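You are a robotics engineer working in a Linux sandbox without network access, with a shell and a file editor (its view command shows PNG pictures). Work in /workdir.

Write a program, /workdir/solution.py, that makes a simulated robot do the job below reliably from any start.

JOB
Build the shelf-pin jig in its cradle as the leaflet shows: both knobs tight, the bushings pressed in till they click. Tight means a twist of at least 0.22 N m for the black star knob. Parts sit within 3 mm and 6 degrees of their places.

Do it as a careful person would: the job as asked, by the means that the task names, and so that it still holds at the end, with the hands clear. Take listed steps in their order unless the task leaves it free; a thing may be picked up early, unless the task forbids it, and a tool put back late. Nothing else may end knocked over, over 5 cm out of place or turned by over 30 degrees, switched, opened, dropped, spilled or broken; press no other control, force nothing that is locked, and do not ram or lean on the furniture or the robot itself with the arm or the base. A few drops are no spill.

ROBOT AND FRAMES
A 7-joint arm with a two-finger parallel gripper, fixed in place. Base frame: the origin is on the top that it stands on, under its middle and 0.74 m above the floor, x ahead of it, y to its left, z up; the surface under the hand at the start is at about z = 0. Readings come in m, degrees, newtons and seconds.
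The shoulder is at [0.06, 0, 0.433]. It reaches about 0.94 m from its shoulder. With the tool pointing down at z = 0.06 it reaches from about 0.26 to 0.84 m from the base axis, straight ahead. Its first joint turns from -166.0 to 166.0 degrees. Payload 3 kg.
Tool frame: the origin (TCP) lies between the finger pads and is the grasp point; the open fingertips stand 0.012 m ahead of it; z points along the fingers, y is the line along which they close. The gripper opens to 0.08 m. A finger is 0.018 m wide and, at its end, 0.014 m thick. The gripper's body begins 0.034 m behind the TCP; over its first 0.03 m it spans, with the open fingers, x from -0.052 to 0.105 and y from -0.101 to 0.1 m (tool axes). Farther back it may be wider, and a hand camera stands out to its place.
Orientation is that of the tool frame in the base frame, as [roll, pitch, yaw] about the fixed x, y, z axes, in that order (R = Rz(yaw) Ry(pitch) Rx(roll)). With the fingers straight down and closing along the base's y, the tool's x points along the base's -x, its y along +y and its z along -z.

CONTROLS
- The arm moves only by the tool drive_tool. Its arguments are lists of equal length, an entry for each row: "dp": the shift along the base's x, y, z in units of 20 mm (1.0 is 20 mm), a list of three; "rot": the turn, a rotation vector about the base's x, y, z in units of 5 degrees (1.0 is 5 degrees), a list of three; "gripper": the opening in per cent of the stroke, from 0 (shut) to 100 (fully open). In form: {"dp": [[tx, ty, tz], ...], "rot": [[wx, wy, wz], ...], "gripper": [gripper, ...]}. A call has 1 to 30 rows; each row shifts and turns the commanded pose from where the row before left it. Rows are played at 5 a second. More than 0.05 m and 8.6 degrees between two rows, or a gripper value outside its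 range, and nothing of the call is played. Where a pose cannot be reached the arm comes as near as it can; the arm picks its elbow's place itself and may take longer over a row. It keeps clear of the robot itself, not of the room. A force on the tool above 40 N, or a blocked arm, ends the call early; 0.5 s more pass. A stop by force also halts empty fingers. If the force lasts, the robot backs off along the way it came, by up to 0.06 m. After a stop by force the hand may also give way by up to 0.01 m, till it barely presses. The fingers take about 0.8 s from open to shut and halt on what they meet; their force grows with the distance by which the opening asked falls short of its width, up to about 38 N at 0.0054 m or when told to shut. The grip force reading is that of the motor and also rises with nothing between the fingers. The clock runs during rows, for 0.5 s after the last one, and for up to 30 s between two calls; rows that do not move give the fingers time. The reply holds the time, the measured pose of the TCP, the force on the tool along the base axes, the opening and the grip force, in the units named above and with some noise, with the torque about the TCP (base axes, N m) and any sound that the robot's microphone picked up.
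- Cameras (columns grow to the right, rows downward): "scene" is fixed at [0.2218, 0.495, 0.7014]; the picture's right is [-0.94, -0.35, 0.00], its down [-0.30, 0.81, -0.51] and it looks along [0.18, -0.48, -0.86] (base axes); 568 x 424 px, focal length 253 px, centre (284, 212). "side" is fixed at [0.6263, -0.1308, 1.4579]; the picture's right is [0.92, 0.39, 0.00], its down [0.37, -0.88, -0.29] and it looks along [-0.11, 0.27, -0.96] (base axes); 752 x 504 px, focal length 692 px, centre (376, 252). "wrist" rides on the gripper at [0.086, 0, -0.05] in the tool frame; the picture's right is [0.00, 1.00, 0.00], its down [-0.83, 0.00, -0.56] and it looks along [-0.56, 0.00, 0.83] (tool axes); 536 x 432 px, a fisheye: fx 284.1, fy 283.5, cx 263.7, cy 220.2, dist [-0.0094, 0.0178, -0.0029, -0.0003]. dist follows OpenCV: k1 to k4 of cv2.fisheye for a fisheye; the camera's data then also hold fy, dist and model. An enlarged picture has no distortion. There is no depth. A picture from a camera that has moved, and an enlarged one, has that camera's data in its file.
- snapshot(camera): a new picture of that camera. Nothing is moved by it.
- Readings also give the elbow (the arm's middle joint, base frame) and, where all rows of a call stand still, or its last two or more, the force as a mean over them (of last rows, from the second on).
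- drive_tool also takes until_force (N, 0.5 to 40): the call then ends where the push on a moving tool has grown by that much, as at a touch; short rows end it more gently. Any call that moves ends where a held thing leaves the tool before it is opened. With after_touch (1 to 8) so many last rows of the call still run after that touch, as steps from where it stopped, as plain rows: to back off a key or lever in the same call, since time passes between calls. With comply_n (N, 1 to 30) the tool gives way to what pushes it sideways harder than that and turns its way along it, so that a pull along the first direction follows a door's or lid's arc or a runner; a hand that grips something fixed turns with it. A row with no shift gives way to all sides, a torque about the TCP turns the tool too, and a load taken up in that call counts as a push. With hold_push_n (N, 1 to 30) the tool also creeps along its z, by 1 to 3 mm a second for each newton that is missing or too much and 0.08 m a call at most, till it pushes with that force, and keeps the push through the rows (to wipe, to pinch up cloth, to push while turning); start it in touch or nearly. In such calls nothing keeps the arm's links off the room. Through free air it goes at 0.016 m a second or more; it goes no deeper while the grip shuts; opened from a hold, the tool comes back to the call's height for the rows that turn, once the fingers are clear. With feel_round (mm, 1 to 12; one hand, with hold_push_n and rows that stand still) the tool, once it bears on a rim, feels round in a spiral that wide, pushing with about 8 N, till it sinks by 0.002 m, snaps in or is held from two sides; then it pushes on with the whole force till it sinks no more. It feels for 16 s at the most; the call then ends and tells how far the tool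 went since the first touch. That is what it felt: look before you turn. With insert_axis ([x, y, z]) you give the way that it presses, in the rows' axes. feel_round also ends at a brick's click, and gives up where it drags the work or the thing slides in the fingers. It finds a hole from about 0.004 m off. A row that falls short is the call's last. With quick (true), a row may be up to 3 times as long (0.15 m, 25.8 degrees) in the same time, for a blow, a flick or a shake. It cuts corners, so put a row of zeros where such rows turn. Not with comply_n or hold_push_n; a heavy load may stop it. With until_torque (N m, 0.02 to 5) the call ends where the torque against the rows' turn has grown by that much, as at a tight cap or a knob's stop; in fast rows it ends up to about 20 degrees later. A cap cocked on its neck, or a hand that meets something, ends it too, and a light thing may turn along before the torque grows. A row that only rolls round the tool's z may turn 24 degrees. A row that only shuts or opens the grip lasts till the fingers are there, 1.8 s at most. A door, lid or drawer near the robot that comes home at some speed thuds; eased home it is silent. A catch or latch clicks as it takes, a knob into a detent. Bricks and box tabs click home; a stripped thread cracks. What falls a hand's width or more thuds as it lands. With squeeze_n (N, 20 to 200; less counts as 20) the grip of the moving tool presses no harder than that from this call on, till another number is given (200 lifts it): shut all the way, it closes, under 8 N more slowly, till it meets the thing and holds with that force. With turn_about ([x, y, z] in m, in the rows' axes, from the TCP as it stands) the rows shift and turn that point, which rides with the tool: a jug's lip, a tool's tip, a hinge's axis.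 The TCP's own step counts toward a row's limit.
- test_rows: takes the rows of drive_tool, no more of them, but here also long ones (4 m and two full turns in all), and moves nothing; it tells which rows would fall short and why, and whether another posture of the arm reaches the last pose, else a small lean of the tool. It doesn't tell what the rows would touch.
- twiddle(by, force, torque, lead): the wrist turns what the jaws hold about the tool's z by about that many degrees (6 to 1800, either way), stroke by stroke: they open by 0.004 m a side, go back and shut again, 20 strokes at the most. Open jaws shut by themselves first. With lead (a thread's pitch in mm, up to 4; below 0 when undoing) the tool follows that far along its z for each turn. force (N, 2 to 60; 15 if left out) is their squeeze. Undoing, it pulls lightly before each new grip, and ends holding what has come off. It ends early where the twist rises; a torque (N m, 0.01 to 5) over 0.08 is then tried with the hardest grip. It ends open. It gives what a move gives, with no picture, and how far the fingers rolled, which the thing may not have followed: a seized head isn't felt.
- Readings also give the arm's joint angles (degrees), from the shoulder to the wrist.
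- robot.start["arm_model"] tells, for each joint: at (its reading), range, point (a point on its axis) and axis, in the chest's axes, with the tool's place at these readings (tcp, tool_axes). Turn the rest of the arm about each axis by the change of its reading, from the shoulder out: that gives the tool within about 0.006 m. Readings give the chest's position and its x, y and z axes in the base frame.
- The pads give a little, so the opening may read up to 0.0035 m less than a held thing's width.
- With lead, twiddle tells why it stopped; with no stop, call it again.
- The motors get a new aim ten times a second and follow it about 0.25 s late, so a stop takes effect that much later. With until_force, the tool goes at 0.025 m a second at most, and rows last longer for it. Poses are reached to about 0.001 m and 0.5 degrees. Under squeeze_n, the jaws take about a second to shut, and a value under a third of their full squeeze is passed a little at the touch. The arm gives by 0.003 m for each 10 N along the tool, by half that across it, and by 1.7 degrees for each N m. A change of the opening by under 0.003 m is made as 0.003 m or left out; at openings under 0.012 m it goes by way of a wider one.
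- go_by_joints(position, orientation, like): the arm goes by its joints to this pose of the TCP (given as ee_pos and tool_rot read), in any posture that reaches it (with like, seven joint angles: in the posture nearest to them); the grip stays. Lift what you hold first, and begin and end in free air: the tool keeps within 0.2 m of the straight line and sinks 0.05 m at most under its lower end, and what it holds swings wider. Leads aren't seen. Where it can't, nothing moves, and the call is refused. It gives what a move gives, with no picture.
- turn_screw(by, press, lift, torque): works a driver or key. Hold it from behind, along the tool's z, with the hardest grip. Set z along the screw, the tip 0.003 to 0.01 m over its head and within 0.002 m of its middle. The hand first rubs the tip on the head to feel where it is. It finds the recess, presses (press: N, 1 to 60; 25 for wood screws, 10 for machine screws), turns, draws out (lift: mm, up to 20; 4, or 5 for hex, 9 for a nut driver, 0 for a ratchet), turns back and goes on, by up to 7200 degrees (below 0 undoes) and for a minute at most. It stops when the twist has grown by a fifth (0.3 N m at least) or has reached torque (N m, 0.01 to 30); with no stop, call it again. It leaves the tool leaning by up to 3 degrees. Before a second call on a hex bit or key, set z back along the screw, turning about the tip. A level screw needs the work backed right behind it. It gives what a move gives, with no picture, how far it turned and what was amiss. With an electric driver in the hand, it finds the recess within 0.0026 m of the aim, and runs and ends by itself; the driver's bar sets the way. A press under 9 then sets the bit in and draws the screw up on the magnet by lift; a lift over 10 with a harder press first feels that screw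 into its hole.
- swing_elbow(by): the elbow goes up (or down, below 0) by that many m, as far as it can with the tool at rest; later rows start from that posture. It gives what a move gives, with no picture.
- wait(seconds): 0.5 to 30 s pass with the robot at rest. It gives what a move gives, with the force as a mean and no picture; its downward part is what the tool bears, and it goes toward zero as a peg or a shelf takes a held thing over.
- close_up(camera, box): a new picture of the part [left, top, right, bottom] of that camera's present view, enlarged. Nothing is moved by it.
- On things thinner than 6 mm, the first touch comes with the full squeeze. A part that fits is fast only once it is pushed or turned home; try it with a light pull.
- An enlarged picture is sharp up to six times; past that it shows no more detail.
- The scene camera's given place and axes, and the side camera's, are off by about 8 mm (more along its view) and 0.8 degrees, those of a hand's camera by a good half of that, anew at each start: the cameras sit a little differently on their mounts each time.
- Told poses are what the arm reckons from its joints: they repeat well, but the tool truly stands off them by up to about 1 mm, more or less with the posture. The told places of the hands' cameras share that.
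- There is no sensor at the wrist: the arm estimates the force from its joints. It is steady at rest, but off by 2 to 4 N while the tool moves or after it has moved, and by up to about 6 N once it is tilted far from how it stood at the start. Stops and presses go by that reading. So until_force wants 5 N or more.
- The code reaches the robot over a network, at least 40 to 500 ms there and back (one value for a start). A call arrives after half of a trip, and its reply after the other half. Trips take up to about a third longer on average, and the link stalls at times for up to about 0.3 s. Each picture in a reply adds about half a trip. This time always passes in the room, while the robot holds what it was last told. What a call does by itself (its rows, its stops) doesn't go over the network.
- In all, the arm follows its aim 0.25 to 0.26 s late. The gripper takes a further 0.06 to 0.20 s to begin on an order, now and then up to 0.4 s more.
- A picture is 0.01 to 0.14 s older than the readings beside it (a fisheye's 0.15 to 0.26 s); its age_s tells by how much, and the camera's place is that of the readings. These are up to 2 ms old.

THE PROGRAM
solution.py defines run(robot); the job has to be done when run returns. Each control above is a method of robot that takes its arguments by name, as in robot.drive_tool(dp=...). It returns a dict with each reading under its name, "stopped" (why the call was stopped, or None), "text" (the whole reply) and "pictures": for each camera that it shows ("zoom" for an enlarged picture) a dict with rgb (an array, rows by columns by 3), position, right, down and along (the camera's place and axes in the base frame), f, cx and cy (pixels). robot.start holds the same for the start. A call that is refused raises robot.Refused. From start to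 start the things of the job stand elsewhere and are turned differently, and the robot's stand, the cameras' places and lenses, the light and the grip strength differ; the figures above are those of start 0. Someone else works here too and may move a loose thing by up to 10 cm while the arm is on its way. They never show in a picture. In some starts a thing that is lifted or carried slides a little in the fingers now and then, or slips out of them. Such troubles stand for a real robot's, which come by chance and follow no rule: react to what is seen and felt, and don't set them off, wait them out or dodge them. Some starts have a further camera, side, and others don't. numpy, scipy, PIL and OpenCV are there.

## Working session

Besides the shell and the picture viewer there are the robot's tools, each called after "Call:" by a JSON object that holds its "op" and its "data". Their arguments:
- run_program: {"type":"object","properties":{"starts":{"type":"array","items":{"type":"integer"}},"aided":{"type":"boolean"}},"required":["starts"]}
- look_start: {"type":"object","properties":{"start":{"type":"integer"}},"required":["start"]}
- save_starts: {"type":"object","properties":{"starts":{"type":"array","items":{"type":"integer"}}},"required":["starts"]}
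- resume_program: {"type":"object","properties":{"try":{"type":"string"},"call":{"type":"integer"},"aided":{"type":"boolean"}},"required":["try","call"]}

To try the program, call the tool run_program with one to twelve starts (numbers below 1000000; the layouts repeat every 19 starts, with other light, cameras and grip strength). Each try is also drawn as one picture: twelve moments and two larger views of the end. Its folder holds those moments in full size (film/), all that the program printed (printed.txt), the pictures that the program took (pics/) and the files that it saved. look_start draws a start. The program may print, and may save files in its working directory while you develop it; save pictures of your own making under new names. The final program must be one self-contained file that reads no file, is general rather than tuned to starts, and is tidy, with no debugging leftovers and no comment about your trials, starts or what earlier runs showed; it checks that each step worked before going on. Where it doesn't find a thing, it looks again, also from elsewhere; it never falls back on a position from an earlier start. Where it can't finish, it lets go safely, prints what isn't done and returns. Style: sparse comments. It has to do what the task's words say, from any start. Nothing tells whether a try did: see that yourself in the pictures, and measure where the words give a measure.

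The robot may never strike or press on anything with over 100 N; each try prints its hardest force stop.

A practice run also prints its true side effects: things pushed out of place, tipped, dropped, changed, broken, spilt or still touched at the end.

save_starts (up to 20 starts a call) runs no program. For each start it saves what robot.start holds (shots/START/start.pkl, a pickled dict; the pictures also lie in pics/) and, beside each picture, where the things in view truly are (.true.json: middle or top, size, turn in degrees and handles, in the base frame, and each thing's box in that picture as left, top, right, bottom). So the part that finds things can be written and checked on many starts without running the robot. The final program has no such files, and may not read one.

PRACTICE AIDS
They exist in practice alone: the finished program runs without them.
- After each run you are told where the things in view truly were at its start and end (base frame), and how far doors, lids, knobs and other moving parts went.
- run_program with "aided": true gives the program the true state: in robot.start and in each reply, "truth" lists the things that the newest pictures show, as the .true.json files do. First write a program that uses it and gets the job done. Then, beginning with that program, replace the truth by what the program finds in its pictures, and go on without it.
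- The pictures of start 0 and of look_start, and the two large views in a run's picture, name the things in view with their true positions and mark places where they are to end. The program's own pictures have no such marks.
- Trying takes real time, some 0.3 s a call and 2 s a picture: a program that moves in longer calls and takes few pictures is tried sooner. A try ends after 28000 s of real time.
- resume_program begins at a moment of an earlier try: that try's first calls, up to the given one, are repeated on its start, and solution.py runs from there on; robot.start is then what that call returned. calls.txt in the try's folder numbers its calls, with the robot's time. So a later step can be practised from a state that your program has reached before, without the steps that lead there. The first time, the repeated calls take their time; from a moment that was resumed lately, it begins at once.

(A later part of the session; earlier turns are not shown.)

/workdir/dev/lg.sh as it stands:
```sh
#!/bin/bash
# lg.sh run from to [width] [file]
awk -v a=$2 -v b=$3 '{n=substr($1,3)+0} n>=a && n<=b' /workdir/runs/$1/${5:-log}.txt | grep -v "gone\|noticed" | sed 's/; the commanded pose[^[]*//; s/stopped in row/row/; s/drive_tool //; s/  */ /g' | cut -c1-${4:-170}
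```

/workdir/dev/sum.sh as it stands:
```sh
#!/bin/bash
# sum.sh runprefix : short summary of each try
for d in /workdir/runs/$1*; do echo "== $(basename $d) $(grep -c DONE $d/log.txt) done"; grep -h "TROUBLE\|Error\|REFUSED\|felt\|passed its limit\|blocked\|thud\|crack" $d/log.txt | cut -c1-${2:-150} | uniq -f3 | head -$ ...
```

Call:
{"op": "run_program", "data": {"starts": [18,19,26,20]}}

```text
start 18: the program ran to its end; ended at 2171 s after 1508 calls; force stops 1, the hardest at 50 N; side effects: none; picture: runs/020_start18/film.png
truly, at the start (base frame, m): studded maple fence middle [0.435, 0.002, 0.027], turned 55.0 degrees; blue guide plate middle [0.171, -0.259, 0.018], turned -26.0 degrees; red index pin middle [0.691, 0.175, 0.018], turned -50.0 degrees; white nylon washer middle [0.299, -0.19, 0.029], turned -125.0 degrees; white nylon washer middle [0.344, -0.221, 0.029], turned -125.0 degrees; steel drill bushing middle [0.609, 0.106, 0.011], turned 113.0 degrees; steel drill bushing middle [0.332, 0.198, 0.011], turned -103.0 degrees; steel drill bushing middle [0.687, 0.355, 0.011], turned -133.0 degrees; steel drill bushing middle [0.335, 0.131, 0.011], turned 31.0 degrees; steel drill bushing middle [0.439, 0.243, 0.011], turned -52.0 degrees; black star knob middle [0.222, 0.13, 0.011], turned -152.0 degrees; black star knob middle [0.389, 0.068, 0.023], turned 4.0 degrees; knob holder middle [0.262, -0.164, 0.017], turned -125.0 degrees; jig leaflet middle [0.676, -0.071, 0.133], turned -133.0 degrees; plate rest middle [0.171, -0.259, 0.006], turned -116.0 degrees
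truly, at the end (base frame, m): studded maple fence middle [0.408, 0.067, 0.039], turned 50.0 degrees; blue guide plate middle [0.395, 0.079, 0.044], turned -130.0 degrees; red index pin middle [0.331, 0.028, 0.055], turned 43.0 degrees; white nylon washer middle [0.484, 0.158, 0.053], turned -5.0 degrees; white nylon washer middle [0.332, -0.023, 0.053], turned 79.0 degrees; steel drill bushing middle [0.433, 0.151, 0.049], turned 153.0 degrees; steel drill bushing middle [0.351, 0.053, 0.049], turned 139.0 degrees; steel drill bushing middle [0.392, 0.102, 0.049], turned -151.0 degrees; steel drill bushing middle [0.413, 0.126, 0.049], turned 113.0 degrees; steel drill bushing middle [0.372, 0.077, 0.049], turned 36.0 degrees; black star knob middle [0.483, 0.158, 0.067], turned 162.0 degrees; black star knob middle [0.334, -0.024, 0.067], turned -60.0 degrees; jig leaflet middle [0.676, -0.071, 0.133], turned -133.0 degrees; knob holder middle [0.262, -0.164, 0.017], turned -125.0 degrees; bushing holder middle [0.568, 0.286, 0.009], turned -130.0 degrees
Not done: index pin.

start 19: the program ran to its end; ended at 1607 s after 1177 calls; force stops 1, the hardest at 40 N; side effects: none; picture: runs/020_start19/film.png
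truly, at the start (base frame, m): studded maple fence middle [0.487, 0.087, 0.027], turned 20.0 degrees; blue guide plate middle [0.792, 0.352, 0.018], turned 105.0 degrees; red index pin middle [0.418, 0.398, 0.018], turned 23.0 degrees; white nylon washer middle [0.669, 0.338, 0.029], turned 1.0 degrees; white nylon washer middle [0.668, 0.393, 0.029], turned 1.0 degrees; steel drill bushing middle [0.305, 0.406, 0.011], turned 129.0 degrees; steel drill bushing middle [0.105, 0.466, 0.011], turned 149.0 degrees; steel drill bushing middle [0.358, 0.378, 0.011], turned 142.0 degrees; steel drill bushing middle [0.255, 0.406, 0.011], turned 55.0 degrees; steel drill bushing middle [0.304, 0.328, 0.011], turned -171.0 degrees; black star knob middle [0.591, 0.342, 0.011], turned -143.0 degrees; black star knob middle [0.446, 0.266, 0.023], turned 78.0 degrees; knob holder middle [0.67, 0.293, 0.017], turned 1.0 degrees
truly, at the end (base frame, m): studded maple fence middle [0.425, 0.287, 0.039], turned -179.0 degrees; blue guide plate middle [0.426, 0.269, 0.044], turned 1.0 degrees; red index pin middle [0.507, 0.253, 0.055], turned 136.0 degrees; white nylon washer middle [0.308, 0.285, 0.053], turned -45.0 degrees; white nylon washer middle [0.543, 0.288, 0.053], turned -30.0 degrees; steel drill bushing middle [0.379, 0.251, 0.049], turned -163.0 degrees; steel drill bushing middle [0.475, 0.253, 0.049], turned 150.0 degrees; steel drill bushing middle [0.347, 0.25, 0.049], turned 137.0 degrees; steel drill bushing middle [0.443, 0.252, 0.049], turned 96.0 degrees; steel drill bushing middle [0.411, 0.252, 0.049], turned 125.0 degrees; black star knob middle [0.306, 0.285, 0.067], turned -171.0 degrees; black star knob middle [0.542, 0.289, 0.067], turned 179.0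 degrees; knob holder middle [0.67, 0.293, 0.017], turned 1.0 degrees; jig leaflet middle [0.477, 0.582, 0.133], turned 8.0 degrees; plate rest middle [0.792, 0.352, 0.006], turned 15.0 degrees
Not done: index pin.

start 26: the program ran to its end; ended at 209 s after 171 calls; force stops 0; side effects: none; picture: runs/020_start26/film.png
truly, at the start (base frame, m): studded maple fence middle [0.484, -0.039, 0.027], turned -139.0 degrees; blue guide plate middle [0.111, -0.286, 0.018], turned -28.0 degrees; red index pin middle [0.416, 0.308, 0.018], turned 0.0 degrees; white nylon washer middle [0.266, -0.17, 0.029], turned -130.0 degrees; white nylon washer middle [0.309, -0.206, 0.029], turned -130.0 degrees; steel drill bushing middle [0.255, 0.097, 0.011], turned 102.0 degrees; steel drill bushing middle [0.317, 0.265, 0.011], turned 1.0 degrees; steel drill bushing middle [0.6, 0.376, 0.011], turned 92.0 degrees; steel drill bushing middle [0.314, 0.173, 0.011], turned -26.0 degrees; steel drill bushing middle [0.548, 0.157, 0.009], turned -38.0 degrees; black star knob middle [0.421, 0.063, 0.023], turned -138.0 degrees; black star knob middle [0.306, 0.084, 0.013], turned 61.0 degrees; jig leaflet middle [0.554, -0.197, 0.133], turned -136.0 degrees; knob holder middle [0.232, -0.142, 0.017], turned -130.0 degrees; bushing holder middle [0.613, 0.214, 0.009], turned -122.0 degrees
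truly, at the end (base frame, m): studded maple fence middle [0.377, 0.031, 0.039], turned -131.0 degrees; blue guide plate middle [0.241, -0.5, 0.006], turned 30.0 degrees; red index pin middle [0.416, 0.308, 0.018], turned 0.0 degrees; white nylon washer middle [0.266, -0.17, 0.029], turned -130.0 degrees; white nylon washer middle [0.309, -0.206, 0.029], turned -130.0 degrees; steel drill bushing middle [0.255, 0.097, 0.011], turned 102.0 degrees; steel drill bushing middle [0.317, 0.265, 0.011], turned 1.0 degrees; steel drill bushing middle [0.6, 0.376, 0.011], turned 92.0 degrees; steel drill bushing middle [0.314, 0.173, 0.011], turned -26.0 degrees; steel drill bushing middle [0.548, 0.157, 0.009], turned -38.0 degrees; black star knob middle [0.398, 0.5, 0.011], turned -132.0 degrees; black star knob middle [0.306, 0.084, 0.013], turned 61.0 degrees; plate rest middle [0.111, -0.286, 0.006], turned -118.0 degrees
Not done: guide plate, washer 1, washer 2, knob 1, knob 2, bushing 1, pressing bushing 1, bushing 2, pressing bushing 2, bushing 3, pressing bushing 3, bushing 4, pressing bushing 4, bushing 5, pressing bushing 5, index pin.

start 20: the program ran to its end; ended at 1302 s after 911 calls; force stops 2, the hardest at 40 N; side effects: none; picture: runs/020_start20/film.png
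truly, at the start (base frame, m): studded maple fence middle [0.349, 0.392, 0.027], turned 175.0 degrees; blue guide plate middle [0.87, 0.198, 0.012], turned -21.0 degrees; red index pin middle [0.21, 0.334, 0.018], turned -90.0 degrees; white nylon washer middle [0.626, 0.236, 0.029], turned -23.0 degrees; white nylon washer middle [0.648, 0.287, 0.029], turned -23.0 degrees; steel drill bushing middle [-0.004, 0.258, 0.009], turned 56.0 degrees; steel drill bushing middle [0.226, 0.298, 0.011], turned -169.0 degrees; steel drill bushing middle [0.185, 0.113, 0.011], turned -130.0 degrees; steel drill bushing middle [0.378, 0.119, 0.011], turned -44.0 degrees; steel drill bushing middle [0.266, 0.308, 0.009], turned 64.0 degrees; black star knob middle [0.322, 0.077, 0.011], turned 17.0 degrees; black star knob middle [0.458, 0.127, 0.011], turned -176.0 degrees; knob holder middle [0.609, 0.194, 0.017], turned -23.0 degrees; jig leaflet middle [0.514, 0.551, 0.133], turned -11.0 degrees; plate rest middle [0.784, 0.202, 0.006], turned -7.0 degrees
truly, at the end (base frame, m): studded maple fence middle [0.387, 0.251, 0.039], turned 177.0 degrees; blue guide plate middle [0.386, 0.233, 0.044], turned -2.0 degrees; red index pin middle [0.21, 0.334, 0.018], turned -90.0 degrees; white nylon washer middle [0.269, 0.256, 0.053], turned -76.0 degrees; white nylon washer middle [0.504, 0.245, 0.053], turned -20.0 degrees; steel drill bushing middle [-0.004, 0.258, 0.009], turned 56.0 degrees; steel drill bushing middle [0.305, 0.219, 0.049], turned 81.0 degrees; steel drill bushing middle [0.401, 0.215, 0.049], turned -124.0 degrees; steel drill bushing middle [0.337, 0.218, 0.049], turned -82.0 degrees; steel drill bushing middle [0.369, 0.216, 0.049], turned 110.0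 degrees; black star knob middle [0.269, 0.255, 0.069], turned -79.0 degrees; black star knob middle [0.504, 0.244, 0.067], turned -122.0 degrees; bushing holder middle [0.084, 0.257, 0.009], turned -21.0 degrees
Not done: bushing 5, pressing bushing 5, index pin.
```

```bash
cd /workdir; dev/sum.sh 020
```

```text
== 020_start18 19 done
[c105 163s v32] REFUSED go_by_joints it found no way there; nothing moved [150.  61. -51. 145.  29.  28. 104.] [0.22 0.34 0.09]
[c106 163s v32] REFUSED go_by_joints it found no way there; nothing moved [149.  60. -51. 145.  28.  27. 104.] [0.23 0.34 0.09]
[c213 319s v58]   felt [-0.68  0.46  0.23]
[c507 802s v125] REFUSED go_by_joints it found no way there; nothing moved [  19.   20.  -33.  149. -141.  -18.  -82.] [ 0.33 -0.02  0.15]
[c508 802s v125] REFUSED go_by_joints it found no way there; nothing moved [  23.   21.  -38.  150. -136.  -19. -103.] [ 0.33 -0.02  0.15]
[c509 802s v125] REFUSED go_by_joints it found no way there; nothing moved [  22.   21.  -37.  150. -136.  -18.  -73.] [ 0.33 -0.02  0.15]
[c510 802s v125] REFUSED go_by_joints it found no way there; nothing moved [  23.   21.  -39.  150. -136.  -18. -118.] [ 0.33 -0.02  0.15]
[c511 802s v125] REFUSED go_by_joints it found no way there; nothing moved [  22.   21.  -37.  150. -138.  -18. -130.] [ 0.33 -0.02  0.15]
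[c512 802s v125] REFUSED go_by_joints it found no way there; nothing moved [  22.   21.  -37.  150. -138.  -18. -145.] [ 0.33 -0.02  0.15]
[c513 802s v125] REFUSED go_by_joints it found no way there; nothing moved [  18.   20.  -33.  150. -139.  -17.   35.] [ 0.33 -0.02  0.15]
[c515 806s v125] REFUSED go_by_joints it found no way there; nothing moved [  16.   19.  -31.  149. -142.  -17.   53.] [ 0.33 -0.02  0.15]
[c516 806s v125] REFUSED go_by_joints it found no way there; nothing moved [  18.   20.  -33.  150. -139.  -17.   65.] [ 0.33 -0.02  0.15]
== 020_start19 17 done
[c107 152s v30]   felt [-0.75  1.15  7.85]
[c108 159s v30]   felt [-0.04  0.15  7.65]
[c108 159s v30] TROUBLE the fence did not go in
[c118 174s v31]   felt [-1.39  1.6  10.76]
[c119 181s v31]    drive_tool {'hold_push_n': 8, 'feel_round': 5, 'insert_axis': [0, 0, -1]} [424.4 287.5  32.5] F [ 1.1  0.4 -2.3] w 21.7 stopped in 
[c119 181s v31]   felt [-1.48  1.2  11.05]
[c119 181s v31] TROUBLE the fence did not go in
[c129 200s v32]   felt [-0.01  1.86  9.72]
[c130 217s v32]   felt [-0.95  1.32 10.06]
[c130 217s v32] TROUBLE the fence did not go in
[c137 223s v33] TROUBLE the fence has turned in the fingers
[c198 299s v49] TROUBLE there is no room for the hand
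== 020_start20 15 done
[c436 722s v97]    drive_tool {'until_force': 33} [304.6 219.1  72.7] F [-1.3 -0.6  0.7] w 0 stopped in row 10: the force on the tool passed its limit
[c554 855s v124]    drive_tool {'until_force': 33} [368.6 216.7  72.7] F [-0.2  0.4  0.3] w 0 stopped in row 11: the force on the tool passed its limi
[c567 870s v128] TROUBLE there is no room for the hand
[c658 990s v158] REFUSED go_by_joints it found no way there; nothing moved [144.  38. -71. 168.  61.  46. -52.] [0.21 0.14 0.14]
[c741 1090s v177] TROUBLE there is no room for the hand
== 020_start26 2 done
[c150 188s v40] REFUSED go_by_joints it found no way there; nothing moved [   7.   16.   -6.  168.  -25.   -4. -202.] [0.36 0.04 0.12]
[c150 188s v40] TROUBLE there is no room for the hand
[c151 188s v40] REFUSED go_by_joints it found no way there; nothing moved [   7.   16.   -6.  168.  -25.   -4. -202.] [0.36 0.04 0.12]
[c151 188s v40] TROUBLE there is no room for the hand
[c152 188s v40] REFUSED go_by_joints it found no way there; nothing moved [   7.   16.   -6.  168.  -25.   -4. -202.] [0.36 0.04 0.12]
[c152 188s v40] TROUBLE there is no room for the hand
[c153 188s v40] REFUSED go_by_joints it found no way there; nothing moved [   7.   16.   -6.  168.  -25.   -4. -202.] [0.36 0.04 0.12]
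[c153 188s v40] TROUBLE there is no room for the hand
[c154 188s v40] REFUSED go_by_joints it found no way there; nothing moved [   7.   16.   -6.  168.  -25.   -4. -202.] [0.36 0.04 0.12]
[c154 188s v40] TROUBLE there is no room for the hand
[c155 188s v40] REFUSED go_by_joints it found no way there; nothing moved [   7.   16.   -6.  168.  -25.   -4. -202.] [0.36 0.04 0.12]
[c155 188s v40] TROUBLE there is no room for the hand
```

```bash
cd /workdir; dev/lg.sh 020_start18 100 400 150 | grep -v "last look\|bring\|grasp\|REFUSED" | head -60
```

```text
[c101 155s v32] located fence [319.43 420.27 13.1 ] yaw 60.30 tilt 0.1 score 0.81
[c108 166s v32] turn up [374.15 524.91 48.66] yaw 150.30 tilt 136.0@-30 [120. 72.1 -52.1 100.5 14.9 44.1 103.8]
[c111 172s v32] gripped 7.2
[c113 178s v32] upset True
[c123 189s v36] located fence [318.84 422.48 30.43] yaw 60.53 tilt 107.2@-29 score 0.33
[c123 189s v36] picked out fence [341.12 408.97 12.6 ] yaw 60.51 tilt 89.7@-29 score 0.68
[c131 197s v40] located fence [341.3 408.7 11.38] yaw 60.52 tilt 90.3@-29 score 0.67
[c131 197s v40] DONE upset fence
[c140 208s v44] recognised knob [387.96 68.1 23.39] yaw 76.25 tilt 0.1 score 0.87 [knob; bushing] 
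[c148 222s v45] gripped 33.3 [ 0.16 0.37 10.36] yaw -53.79 tilt 179.8
[c152 225s v46] in hand [-0.08 -1.34 10.43] yaw -53.49 tilt 179.2 score 0.66 [-0. -0.01 -1. ] 33.3
[c156 233s v46] park [ 400. -380. 21.56] yaw -90.00 tilt 180.0 [ 401.34 -379.92 11.13] yaw -36.51 tilt 0.8
[c174 258s v51] located fence [341.42 408.54 11.72] yaw 60.53 tilt 90.3@-29 score 0.68
[c177 263s v51] turn up [313.83 288.6 17.72] yaw 150.52 tilt 136.0@151 [ 12.3 39.5 16.7 132.8 39.4 42.6 20.3]
[c180 269s v51] gripped 6.9
[c183 279s v51] [250.3 324.3 76.7] F [ 0.4 -1.3 -1.9] w 24 [out of reach, approached as far as the arm can: row 4 (row 4: the arm would meet the robot
[c184 279s v51] [250.2 324.3 77.8] F [ 0.4 -1.9 -1.2] w 24 [out of reach, approached as far as the arm can: row 1 (row 1: the arm would meet the robot
[c193 288s v55] located fence [322.89 418.52 13.35] yaw 60.13 tilt 0.1 score 0.79
[c201 300s v56] gripped 21.9 [0.12 0.39 6.36] yaw -179.95 tilt 179.9
[c205 304s v57] in hand [ 0.12 -0.33 6.26] yaw -180.00 tilt 180.0 score 0.89 [ 0. -0. -1.] 21.9
[c210 309s v58] in hand [ 0.55 -0.32 6.22] yaw -180.00 tilt 180.0 score 0.67 [ 0. -0. -1.] 21.9
[c212 312s v58] {'until_force': 7} [409.8 67.5 38.8] F [-0.2 1.3 -1.8] w 21.9 row 6: asked
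[c213 319s v58] {'hold_push_n': 8, 'feel_round': 3, 'insert_axis': [0, 0, -1]} [409.1 68.1 31.2] F [-0.6 0.4 1.7] w 21.9 row 2: it sank and bears agai
[c213 319s v58] felt [-0.68 0.46 0.23]
[c213 319s v58] lowered [-0.68 0.46 0.23]
[c224 330s v62] located fence [409.54 67.93 25.16] yaw 50.13 tilt 0.4 score 0.78
[c224 330s v62] seated [0.71 0.7 0.4 ] yaw 0.17 tilt 0.4
[c224 330s v62] level [-0.72 -0.89 0. ] yaw 0.14 tilt 0.0
[c224 330s v62] DONE fence
[c232 339s v66] located guide plate [ 171.39 -260. 18.35] yaw -26.33 tilt 0.1 score 0.89
[c241 353s v67] gripped 57.9 [-0.16 0.11 7.07] yaw -179.91 tilt 179.8
[c245 357s v68] in hand [ 0.08 -0.39 7. ] yaw -180.00 tilt 180.0 score 0.78 [ 0. -0. -1.] 57.9
[c249 365s v68] park [320. 380. 13.5] yaw 30.00 tilt 180.0 [319.88 380.37 6.5 ] yaw -150.00 tilt 0.0
[c265 383s v73] located guide plate [320.78 380.39 6.62] yaw -150.30 tilt 0.6 score 0.89
[c266 386s v73] upset False
[c274 392s v77] located guide plate [320.67 380.51 6.61] yaw -150.30 tilt 0.6 score 0.89
[c274 392s v77] DONE upset plate
[c282 400s v81] located guide plate [320.59 380.57 6.78] yaw -150.31 tilt 0.6 score 0.89
[c290 412s v82] gripped 57.9 [-0.59 0.06 7.17] yaw 0.02 tilt 179.6
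[c294 416s v83] in hand [-0.56 -0.34 7.06] yaw 0.00 tilt 179.7 score 0.82 [-0. 0. -1.] 57.9
[c299 421s v84] in hand [-0.57 -0.32 7.06] yaw 0.00 tilt 179.7 score 0.78 [-0.01 0. -1. ] 57.9
[c302 428s v84] lowered [0.25 0.05 1.49]
[c314 442s v88] located guide plate [395.79 79.58 44.3 ] yaw -129.86 tilt 0.1 score 0.77
[c314 442s v88] seated [-0.1 0.17 0.55] yaw 0.03 tilt 0.1
[c314 442s v88] level [-0.01 0.08 0. ] yaw 0.03 tilt 0.0
[c314 442s v88] DONE guide plate
[c325 455s v92] recognised washer [ 299.06 -189.98 29.07] yaw 63.49 tilt 0.7 score 0.83 [washer; bushing] 
[c325 455s v92] recognised washer [ 344.31 -221.39 29.18] yaw 78.67 tilt 0.7 score 0.83 [washer; bushing] 
[c333 469s v93] gripped 21 [ 0.56 -0.77 8.16] yaw -179.89 tilt 179.2
[c337 473s v94] in hand [ 0.55 -0.34 7.89] yaw 179.97 tilt 179.4 score 0.77 [ 0.01 -0. -1. ] 21
[c346 481s v97] in hand [ 0.73 -0.32 7.79] yaw -179.96 tilt 179.6 score 0.77 [ 0.01 -0. -1. ] 20.7
[c346 481s v97] target [-0.37 0.17 0.18] 0.606
[c349 486s v97] lowered [ 0.44 -1.36 3.98]
[c354 491s v98] seen in [-0.03 0.79 0.55] 0.05946 0.76
[c354 491s v98] DONE washer 1
[c362 500s v102] recognised washer [ 344.31 -221.54 29.19] yaw 55.95 tilt 1.1 score 0.84 [washer; bushing] 
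[c370 512s v103] gripped 20.7 [-0.31 0.01 7.36] yaw -171.05 tilt 179.0
[c374 515s v104] in hand [-0.29 -0.37 7.45] yaw -171.13 tilt 179.6 score 0.72 [ 0.01 -0. -1. ] 20.7
[c384 525s v107] in hand [-0.16 -0.35 7.38] yaw -171.16 tilt 179.8 score 0.83 [ 0. -0. -1.] 20.7
[c384 525s v107] target [-1.03 -0.58 0.04] 0.6712
```

```bash
cd /workdir; for r in 020_start20 020_start19; do grep "stroke\|landed\|DONE knob\|until_torque" runs/$r/log.txt | sed 's/; the commanded pose[^[]*//; s/stopped in row/row/; s/drive_tool //; s/  */ /g' | cut -c1-150 | head -30; done
```

```text
[c267 327s v74] landed [-0.66 -0.29 7.76]
[c268 334s v74] stroke [ 0.17 -0.12 0.95] 0.04 0.02 33.2 88.7
[c281 361s v75] stroke [-0.52 0.06 0.34] 0.06 0.04 33.3 9.6
[c285 378s v75] stroke [0.38 0.56 0.41] -0.05 -0.06 33.3 7.4
[c289 395s v75] stroke [-0.82 0.16 0.28] -0.02 -0.03 33.2 9.1
[c293 411s v75] stroke [-0.02 -0.14 0.54] 0.04 -0.1 33.3 8.1
[c297 426s v75] stroke [-0.63 0.36 0.21] 0.15 0.03 33.3 6.2
[c301 442s v75] stroke [-0.02 0.96 0.28] 0.04 0.03 33.3 13.3
[c305 458s v75] {'until_torque': 0.33} [268.8 256.5 76.2] F [-0.5 2.7 0.1] w 33.2 row 21: the torque grew by the amount asked
[c305 458s v75] stroke [0.48 1.96 0.45] -0.15 0.1 33.2 -31.6
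[c310 462s v76] DONE knob 1
[c340 494s v85] landed [0.25 0.32 7.46]
[c341 500s v85] stroke [-0.06 -0.9 1.45] 0.11 0.08 33.3 50.8
[c353 525s v86] stroke [ 0.1 -0.07 0.11] 0.06 -0.11 33.3 47.3
[c357 541s v86] stroke [-0.1 -0.47 0.48] -0.01 -0.1 33.2 47.2
[c361 557s v86] stroke [-0.2 -0.27 -0.25] 0.06 0.03 33.2 47.4
[c365 577s v86] stroke [-0.2 -0.17 -0.28] -0.02 0.1 33.3 47.1
[c369 596s v86] stroke [-0.1 -0.46 1.38] 0 0.14 33.3 47.1
[c373 611s v86] stroke [ 0.09 -0.66 0.15] 0.1 0.07 33.3 46.9
[c377 626s v86] stroke [-0.21 -0.36 0.82] 0.12 -0.06 33.3 46.9
[c381 641s v86] stroke [ 0.19 -0.06 0.09] 0.18 0.02 33.2 46.7
[c385 658s v86] stroke [-0.11 -0.36 0.26] -0.02 0.13 33.3 45.9
[c389 668s v86] {'until_torque': 0.33} [502.3 244.1 74.9] F [0. 1.5 2. ] w 33.2 row 3: the torque grew by the amount asked
[c389 668s v86] stroke [-2.21 -1.26 1.22] -0.09 -0.27 33.2 -125.6
[c394 672s v87] DONE knob 2
[c375 504s v96] landed [ 0.07 -0.02 7.82]
[c376 511s v96] stroke [-0.32 -0.17 1.45] 0.02 -0.07 33.6 4.2
[c388 535s v97] stroke [-0.1 0.13 0.54] 0.1 0.12 33.1 30.4
[c392 551s v97] stroke [ 0.3 -0.17 0.61] 0.08 -0.15 33.1 30.4
[c396 566s v97] stroke [ 0.4 -0.07 0.97] 0 0.01 33.1 30
[c400 581s v97] stroke [ 0.3 -0.87 0.94] 0.01 0.06 33.3 29.9
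[c404 596s v97] stroke [-0.31 -0.57 0.41] 0.1 -0.1 33.1 29.1
[c408 612s v97] stroke [-0.01 -0.67 0.18] 0.1 0.02 33.1 28.6
[c412 632s v97] stroke [-0.21 -0.47 -0.06] -0.14 0.04 33.3 27.9
[c416 649s v97] stroke [-0.3 -0.67 1.21] 0.1 -0.26 33.3 27.7
[c420 666s v97] stroke [-0.2 -0.57 -0.32] -0.04 -0.02 33.3 27.7
[c424 676s v97] {'until_torque': 0.33} [306.8 285. 73.8] F [ 1.3 -1.3 -1.1] w 33.3 row 3: the torque grew by the amount asked
[c424 676s v97] stroke [-1.1 -2.27 0.15] -0.08 -0.05 33.3 -131
[c429 680s v98] DONE knob 1
[c462 719s v107] landed [-0.43 -0.33 7.81]
[c463 727s v107] stroke [0.19 0.24 1.45] -0.04 0 33.1 70
[c476 753s v108] stroke [-0.53 -0.04 0.53] 0.04 -0.15 33.1 34.2
[c480 769s v108] stroke [-0.63 -0.05 0.49] 0.03 -0.12 33.1 33.7
[c484 788s v108] stroke [-0.23 -0.45 0.36] -0.13 0.03 33.3 33.1
[c488 808s v108] stroke [-0.33 -0.45 0.23] -0.17 -0.18 33.3 34.2
[c492 828s v108] stroke [ 0.07 -0.34 0.2 ] -0.12 -0.02 33.1 33.6
[c496 847s v108] stroke [-0.43 -0.14 0.16] -0.11 0.09 33.1 33.6
[c500 862s v108] stroke [-0.83 -0.24 0.83] 0.1 -0.2 33.3 33.2
[c504 883s v108] stroke [-0.33 -0.44 -0.1 ] -0.13 -0.03 33.3 33.1
[c508 898s v108] stroke [-0.93 -0.24 0.47] 0.03 0.09 33.3 32.7
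[c512 908s v108] {'until_torque': 0.33} [542.9 288.8 73.2] F [-0.4 0.9 -0.6] w 33.3 row 3: the torque grew by the amount asked
[c512 908s v108] stroke [-1.02 -2.25 -0.47] 0.22 -0.17 33.3 -134.5
[c517 913s v109] DONE knob 2
```

```bash
cd /workdir; dev/lg.sh 020_start19 0 230 150 | grep -v "last look\|bring\|grasp\|REFUSED\|holder\|rest" | head -64; grep -h "seen in" runs/020_start19/log.txt | tail -4 | cut -c1-100
```

```text
[c14 17s v4] leaflet [490.47 485.72 0. ] yaw 7.50 tilt 0.0 score 0.92
[c14 17s v4] cradle [425.95 269.43 0. ] yaw 0.69 tilt 0.0 score 0.76
[c14 17s v4] table 0.6948 [-0.64 0.69 -0.39 0.46]
[c30 38s v12] calibration [425.25 269.72 -0.01] yaw 0.93 tilt 0.0 score 0.77 4 [-0.55 2.23 -4.52] [ 0.24 0.09 -0.2 ]
[c30 38s v12] calibration [425.25 269.72 -0.01] yaw 0.93 tilt 0.0 score 0.77 4 [-0.56 2.24 -4.53] [ 0.24 0.09 -0.2 ]
[c44 57s v16] table 0.9303 [-0.64 0.68 -0.39 0.47]
[c44 57s v16] fence [488.46 86.59 12.22] yaw 20.25 tilt 0.2 score 0.70
[c44 57s v16] guide plate [791.7 352.38 18.26] yaw 104.71 tilt 0.0 score 0.75
[c44 57s v16] DONE finding the parts
[c52 76s v20] recognised knob [445.99 265.06 23.21] yaw 78.49 tilt 0.6 score 0.85 [knob; bushing] 
[c60 89s v21] gripped 33.1 [-0.19 -0.31 10.61] yaw -89.89 tilt 179.4
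[c64 92s v22] in hand [-0.56 0.93 10.75] yaw -90.07 tilt 179.7 score 0.75 [-0. 0. -1.] 33.1
[c68 100s v22] park [-40. 500. 21.79] yaw 120.00 tilt 180.0 [-38.92 499.98 11.04] yaw -149.93 tilt 0.3
[c73 107s v23] {'until_force': 6} [-40. 500.4 22.3] F [-0.1 0. 0.5] w 33.1 row 9: asked
[c86 122s v27] located fence [487.58 86.64 13.18] yaw 20.28 tilt 0.1 score 0.77
[c94 134s v28] gripped 21.7 [ 0.02 -0.24 6.56] yaw 179.96 tilt 179.5
[c98 138s v29] in hand [ 0.48 -0.19 6.58] yaw 180.00 tilt 179.8 score 0.71 [ 0. 0. -1.] 21.7
[c103 142s v30] in hand [ 0.97 1.54 -0.94] yaw 180.00 tilt 179.4 score 0.44 [ 0.01 0. -1. ] 21.7
[c106 147s v30] {'until_force': 7} [425.5 287.3 32.1] F [-1.3 -0.5 0.3] w 21.7 row 3: asked
[c107 152s v30] {'hold_push_n': 8, 'feel_round': 3, 'insert_axis': [0, 0, -1]} [425.2 288.2 31.9] F [ 0.8 1. -1. ] w 21.7 row 2: it sank and bears aga
[c107 152s v30] felt [-0.75 1.15 7.85]
[c108 159s v30] {'hold_push_n': 8, 'feel_round': 5, 'insert_axis': [0, 0, -1]} [425.9 287.2 31.7] F [1.6 0.3 1.2] w 21.7 row 2: it sank and bears agai
[c108 159s v30] felt [-0.04 0.15 7.65]
[c108 159s v30] lowered [-0.04 0.15 7.65]
[c108 159s v30] TROUBLE the fence did not go in
[c115 164s v31] in hand [ 0.98 2.29 -3.52] yaw 180.00 tilt 179.5 score 0.45 [ 0.01 0. -1. ] 21.7
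[c117 168s v31] {'until_force': 7} [425.5 287.3 35.4] F [ 1.2 -1.4 -0.7] w 21.9 row 4: asked
[c118 174s v31] {'hold_push_n': 8, 'feel_round': 3, 'insert_axis': [0, 0, -1]} [424.5 287.9 32.2] F [1.1 0.4 0.9] w 21.7 row 2: it sank and bears agai
[c118 174s v31] felt [-1.39 1.6 10.76]
[c119 181s v31] {'hold_push_n': 8, 'feel_round': 5, 'insert_axis': [0, 0, -1]} [424.4 287.5 32.5] F [ 1.1 0.4 -2.3] w 21.7 row 2: the force on the too
[c119 181s v31] felt [-1.48 1.2 11.05]
[c119 181s v31] lowered [-1.48 1.2 11.05]
[c119 181s v31] TROUBLE the fence did not go in
[c126 187s v32] in hand [ 0.72 2.92 -2.9 ] yaw 180.00 tilt 179.5 score 0.42 [ 0.01 0. -1. ] 21.7
[c128 190s v32] {'until_force': 7} [425.8 286.7 36.2] F [-0.3 3. 0.3] w 21.7 row 3: asked
[c129 200s v32] {'hold_push_n': 8, 'feel_round': 3, 'insert_axis': [0, 0, -1]} [425.6 287.5 31.8] F [ 1.6 0.5 -1.7] w 21.9 row 2: it sank and bears ag
[c129 200s v32] felt [-0.01 1.86 9.72]
[c130 217s v32] {'hold_push_n': 8, 'feel_round': 5, 'insert_axis': [0, 0, -1]} [424.7 287. 32.1] F [-4.8 12.7 4.8] w 21.7 [the tool went since the fir
[c130 217s v32] felt [-0.95 1.32 10.06]
[c130 217s v32] lowered [-0.95 1.32 10.06]
[c130 217s v32] TROUBLE the fence did not go in
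[c137 223s v33] in hand [0.34 0.17 9. ] yaw 180.00 tilt 172.2@0 score 0.48 [ 0.14 0. -0.99] 21.7
[c137 223s v33] TROUBLE the fence has turned in the fingers
[c141 229s v33] park [480. 60. 22.4] yaw -150.00 tilt 172.0@-150 [478.54 59.36 13.54] yaw 30.00 tilt 0.2
[c157 246s v38] located fence [479.3 59.19 13.31] yaw 29.36 tilt 0.2 score 0.77
[c165 260s v39] gripped 21.7 [-0.33 -0.05 6.89] yaw -179.89 tilt 179.7
[c169 264s v40] in hand [-0.33 -0.21 6.59] yaw -180.00 tilt 179.5 score 0.65 [ 0.01 -0. -1. ] 21.7
[c174 270s v41] in hand [-0.33 -0.22 6.52] yaw -180.00 tilt 179.4 score 0.60 [ 0.01 -0. -1. ] 21.7
[c177 275s v41] {'until_force': 7} [425.3 288.3 32.2] F [ 1. -0.4 1. ] w 21.7 row 5: asked
[c177 275s v41] lowered [ 0.07 -0.04 0.69]
[c188 284s v45] located fence [425.77 288.1 25.09] yaw -179.14 tilt 0.2 score 0.73
[c188 284s v45] seated [-0.81 0.48 0.1 ] yaw -0.07 tilt 0.2
[c188 284s v45] level [ 0.79 -0.43 0. ] yaw -0.07 tilt 0.0
[c188 284s v45] DONE fence
[c197 296s v49] located guide plate [791.92 352.18 18.82] yaw 104.72 tilt 0.4 score 0.86
[c198 299s v49] TROUBLE there is no room for the hand
[c206 306s v53] located guide plate [791.93 352.16 18.95] yaw 104.74 tilt 0.3 score 0.86
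[c214 319s v54] gripped 58.7 [-38.45 0.55 15.07] yaw 178.39 tilt 165.6@-147
[c218 322s v55] in hand [-36.15 0.65 15.93] yaw 180.00 tilt 167.3@-180 score 0.31 [-0.22 -0. -0.98] 58.7
[c222 329s v55] park [520. 20. 15.75] yaw -30.00 tilt 168.0@150 [486.19 38.77 7.69] yaw 150.00 tilt 0.7
[c227 336s v56] {'until_force': 6} [520.9 19.8 17. ] F [ 0.1 -1.4 -3.4] w 58.5 row 9: asked
[c1124 1553s v300] seen in [-0.15 -0.12 -2.65] 0.09728 0.3998
[c1132 1559s v304] seen in [-0.32 -0.08 -2.43] 0.231 0.2932
[c1168 1598s v314] seen in [ 0.18 -0.15 -0.75] 0.1483 0.398
[c1176 1605s v318] seen in [-0.03 -0.38  0.41] 0.3471 0.411
```

```bash
cd /workdir; wc -l src/*.py dev/*.py | tail -50; ls; ls tries 2>/dev/null | tail -10
```

```text
   137 src/a_geometry.py
    85 src/b_arm_model.py
   287 src/c_vision.py
   239 src/d_shapes.py
   188 src/e_scene.py
   139 src/e_z_parts.py
   224 src/f_arm.py
   209 src/g_survey.py
   284 src/h_handling.py
   312 src/i_job.py
    13 dev/_res.py
    53 dev/ba.py
     7 dev/e1.py
    20 dev/e2.py
    19 dev/e3.py
    38 dev/kin.py
     1 dev/layouts.py
   107 dev/lib0.py
    48 dev/log.py
    38 dev/m1.py
    17 dev/m2.py
     5 dev/main.py
    20 dev/resume.py
  2104 dev/sol.py
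    10 dev/sv.py
    13 dev/t1.py
    11 dev/t10.py
    17 dev/t11.py
    37 dev/t12.py
     5 dev/t13.py
     7 dev/t14.py
    12 dev/t15.py
    18 dev/t16.py
    18 dev/t17.py
    36 dev/t2.py
    18 dev/t3.py
    31 dev/t4.py
     8 dev/t5.py
    38 dev/t6.py
    13 dev/t7.py
    19 dev/t8.py
    11 dev/t9.py
    41 dev/tune.py
    47 dev/util.py
    87 dev/x0.py
    24 dev/x1.py
    23 dev/x_flip.py
     9 dev/x_pin.py
  5147 total
build.py
dev
e1.py
ed.py
he0.npy
m1.png
m2.png
m3.png
m4.png
mont.py
ortho.py
pics
runs
shots
show.py
solution.py
src
start0
truth.py
```

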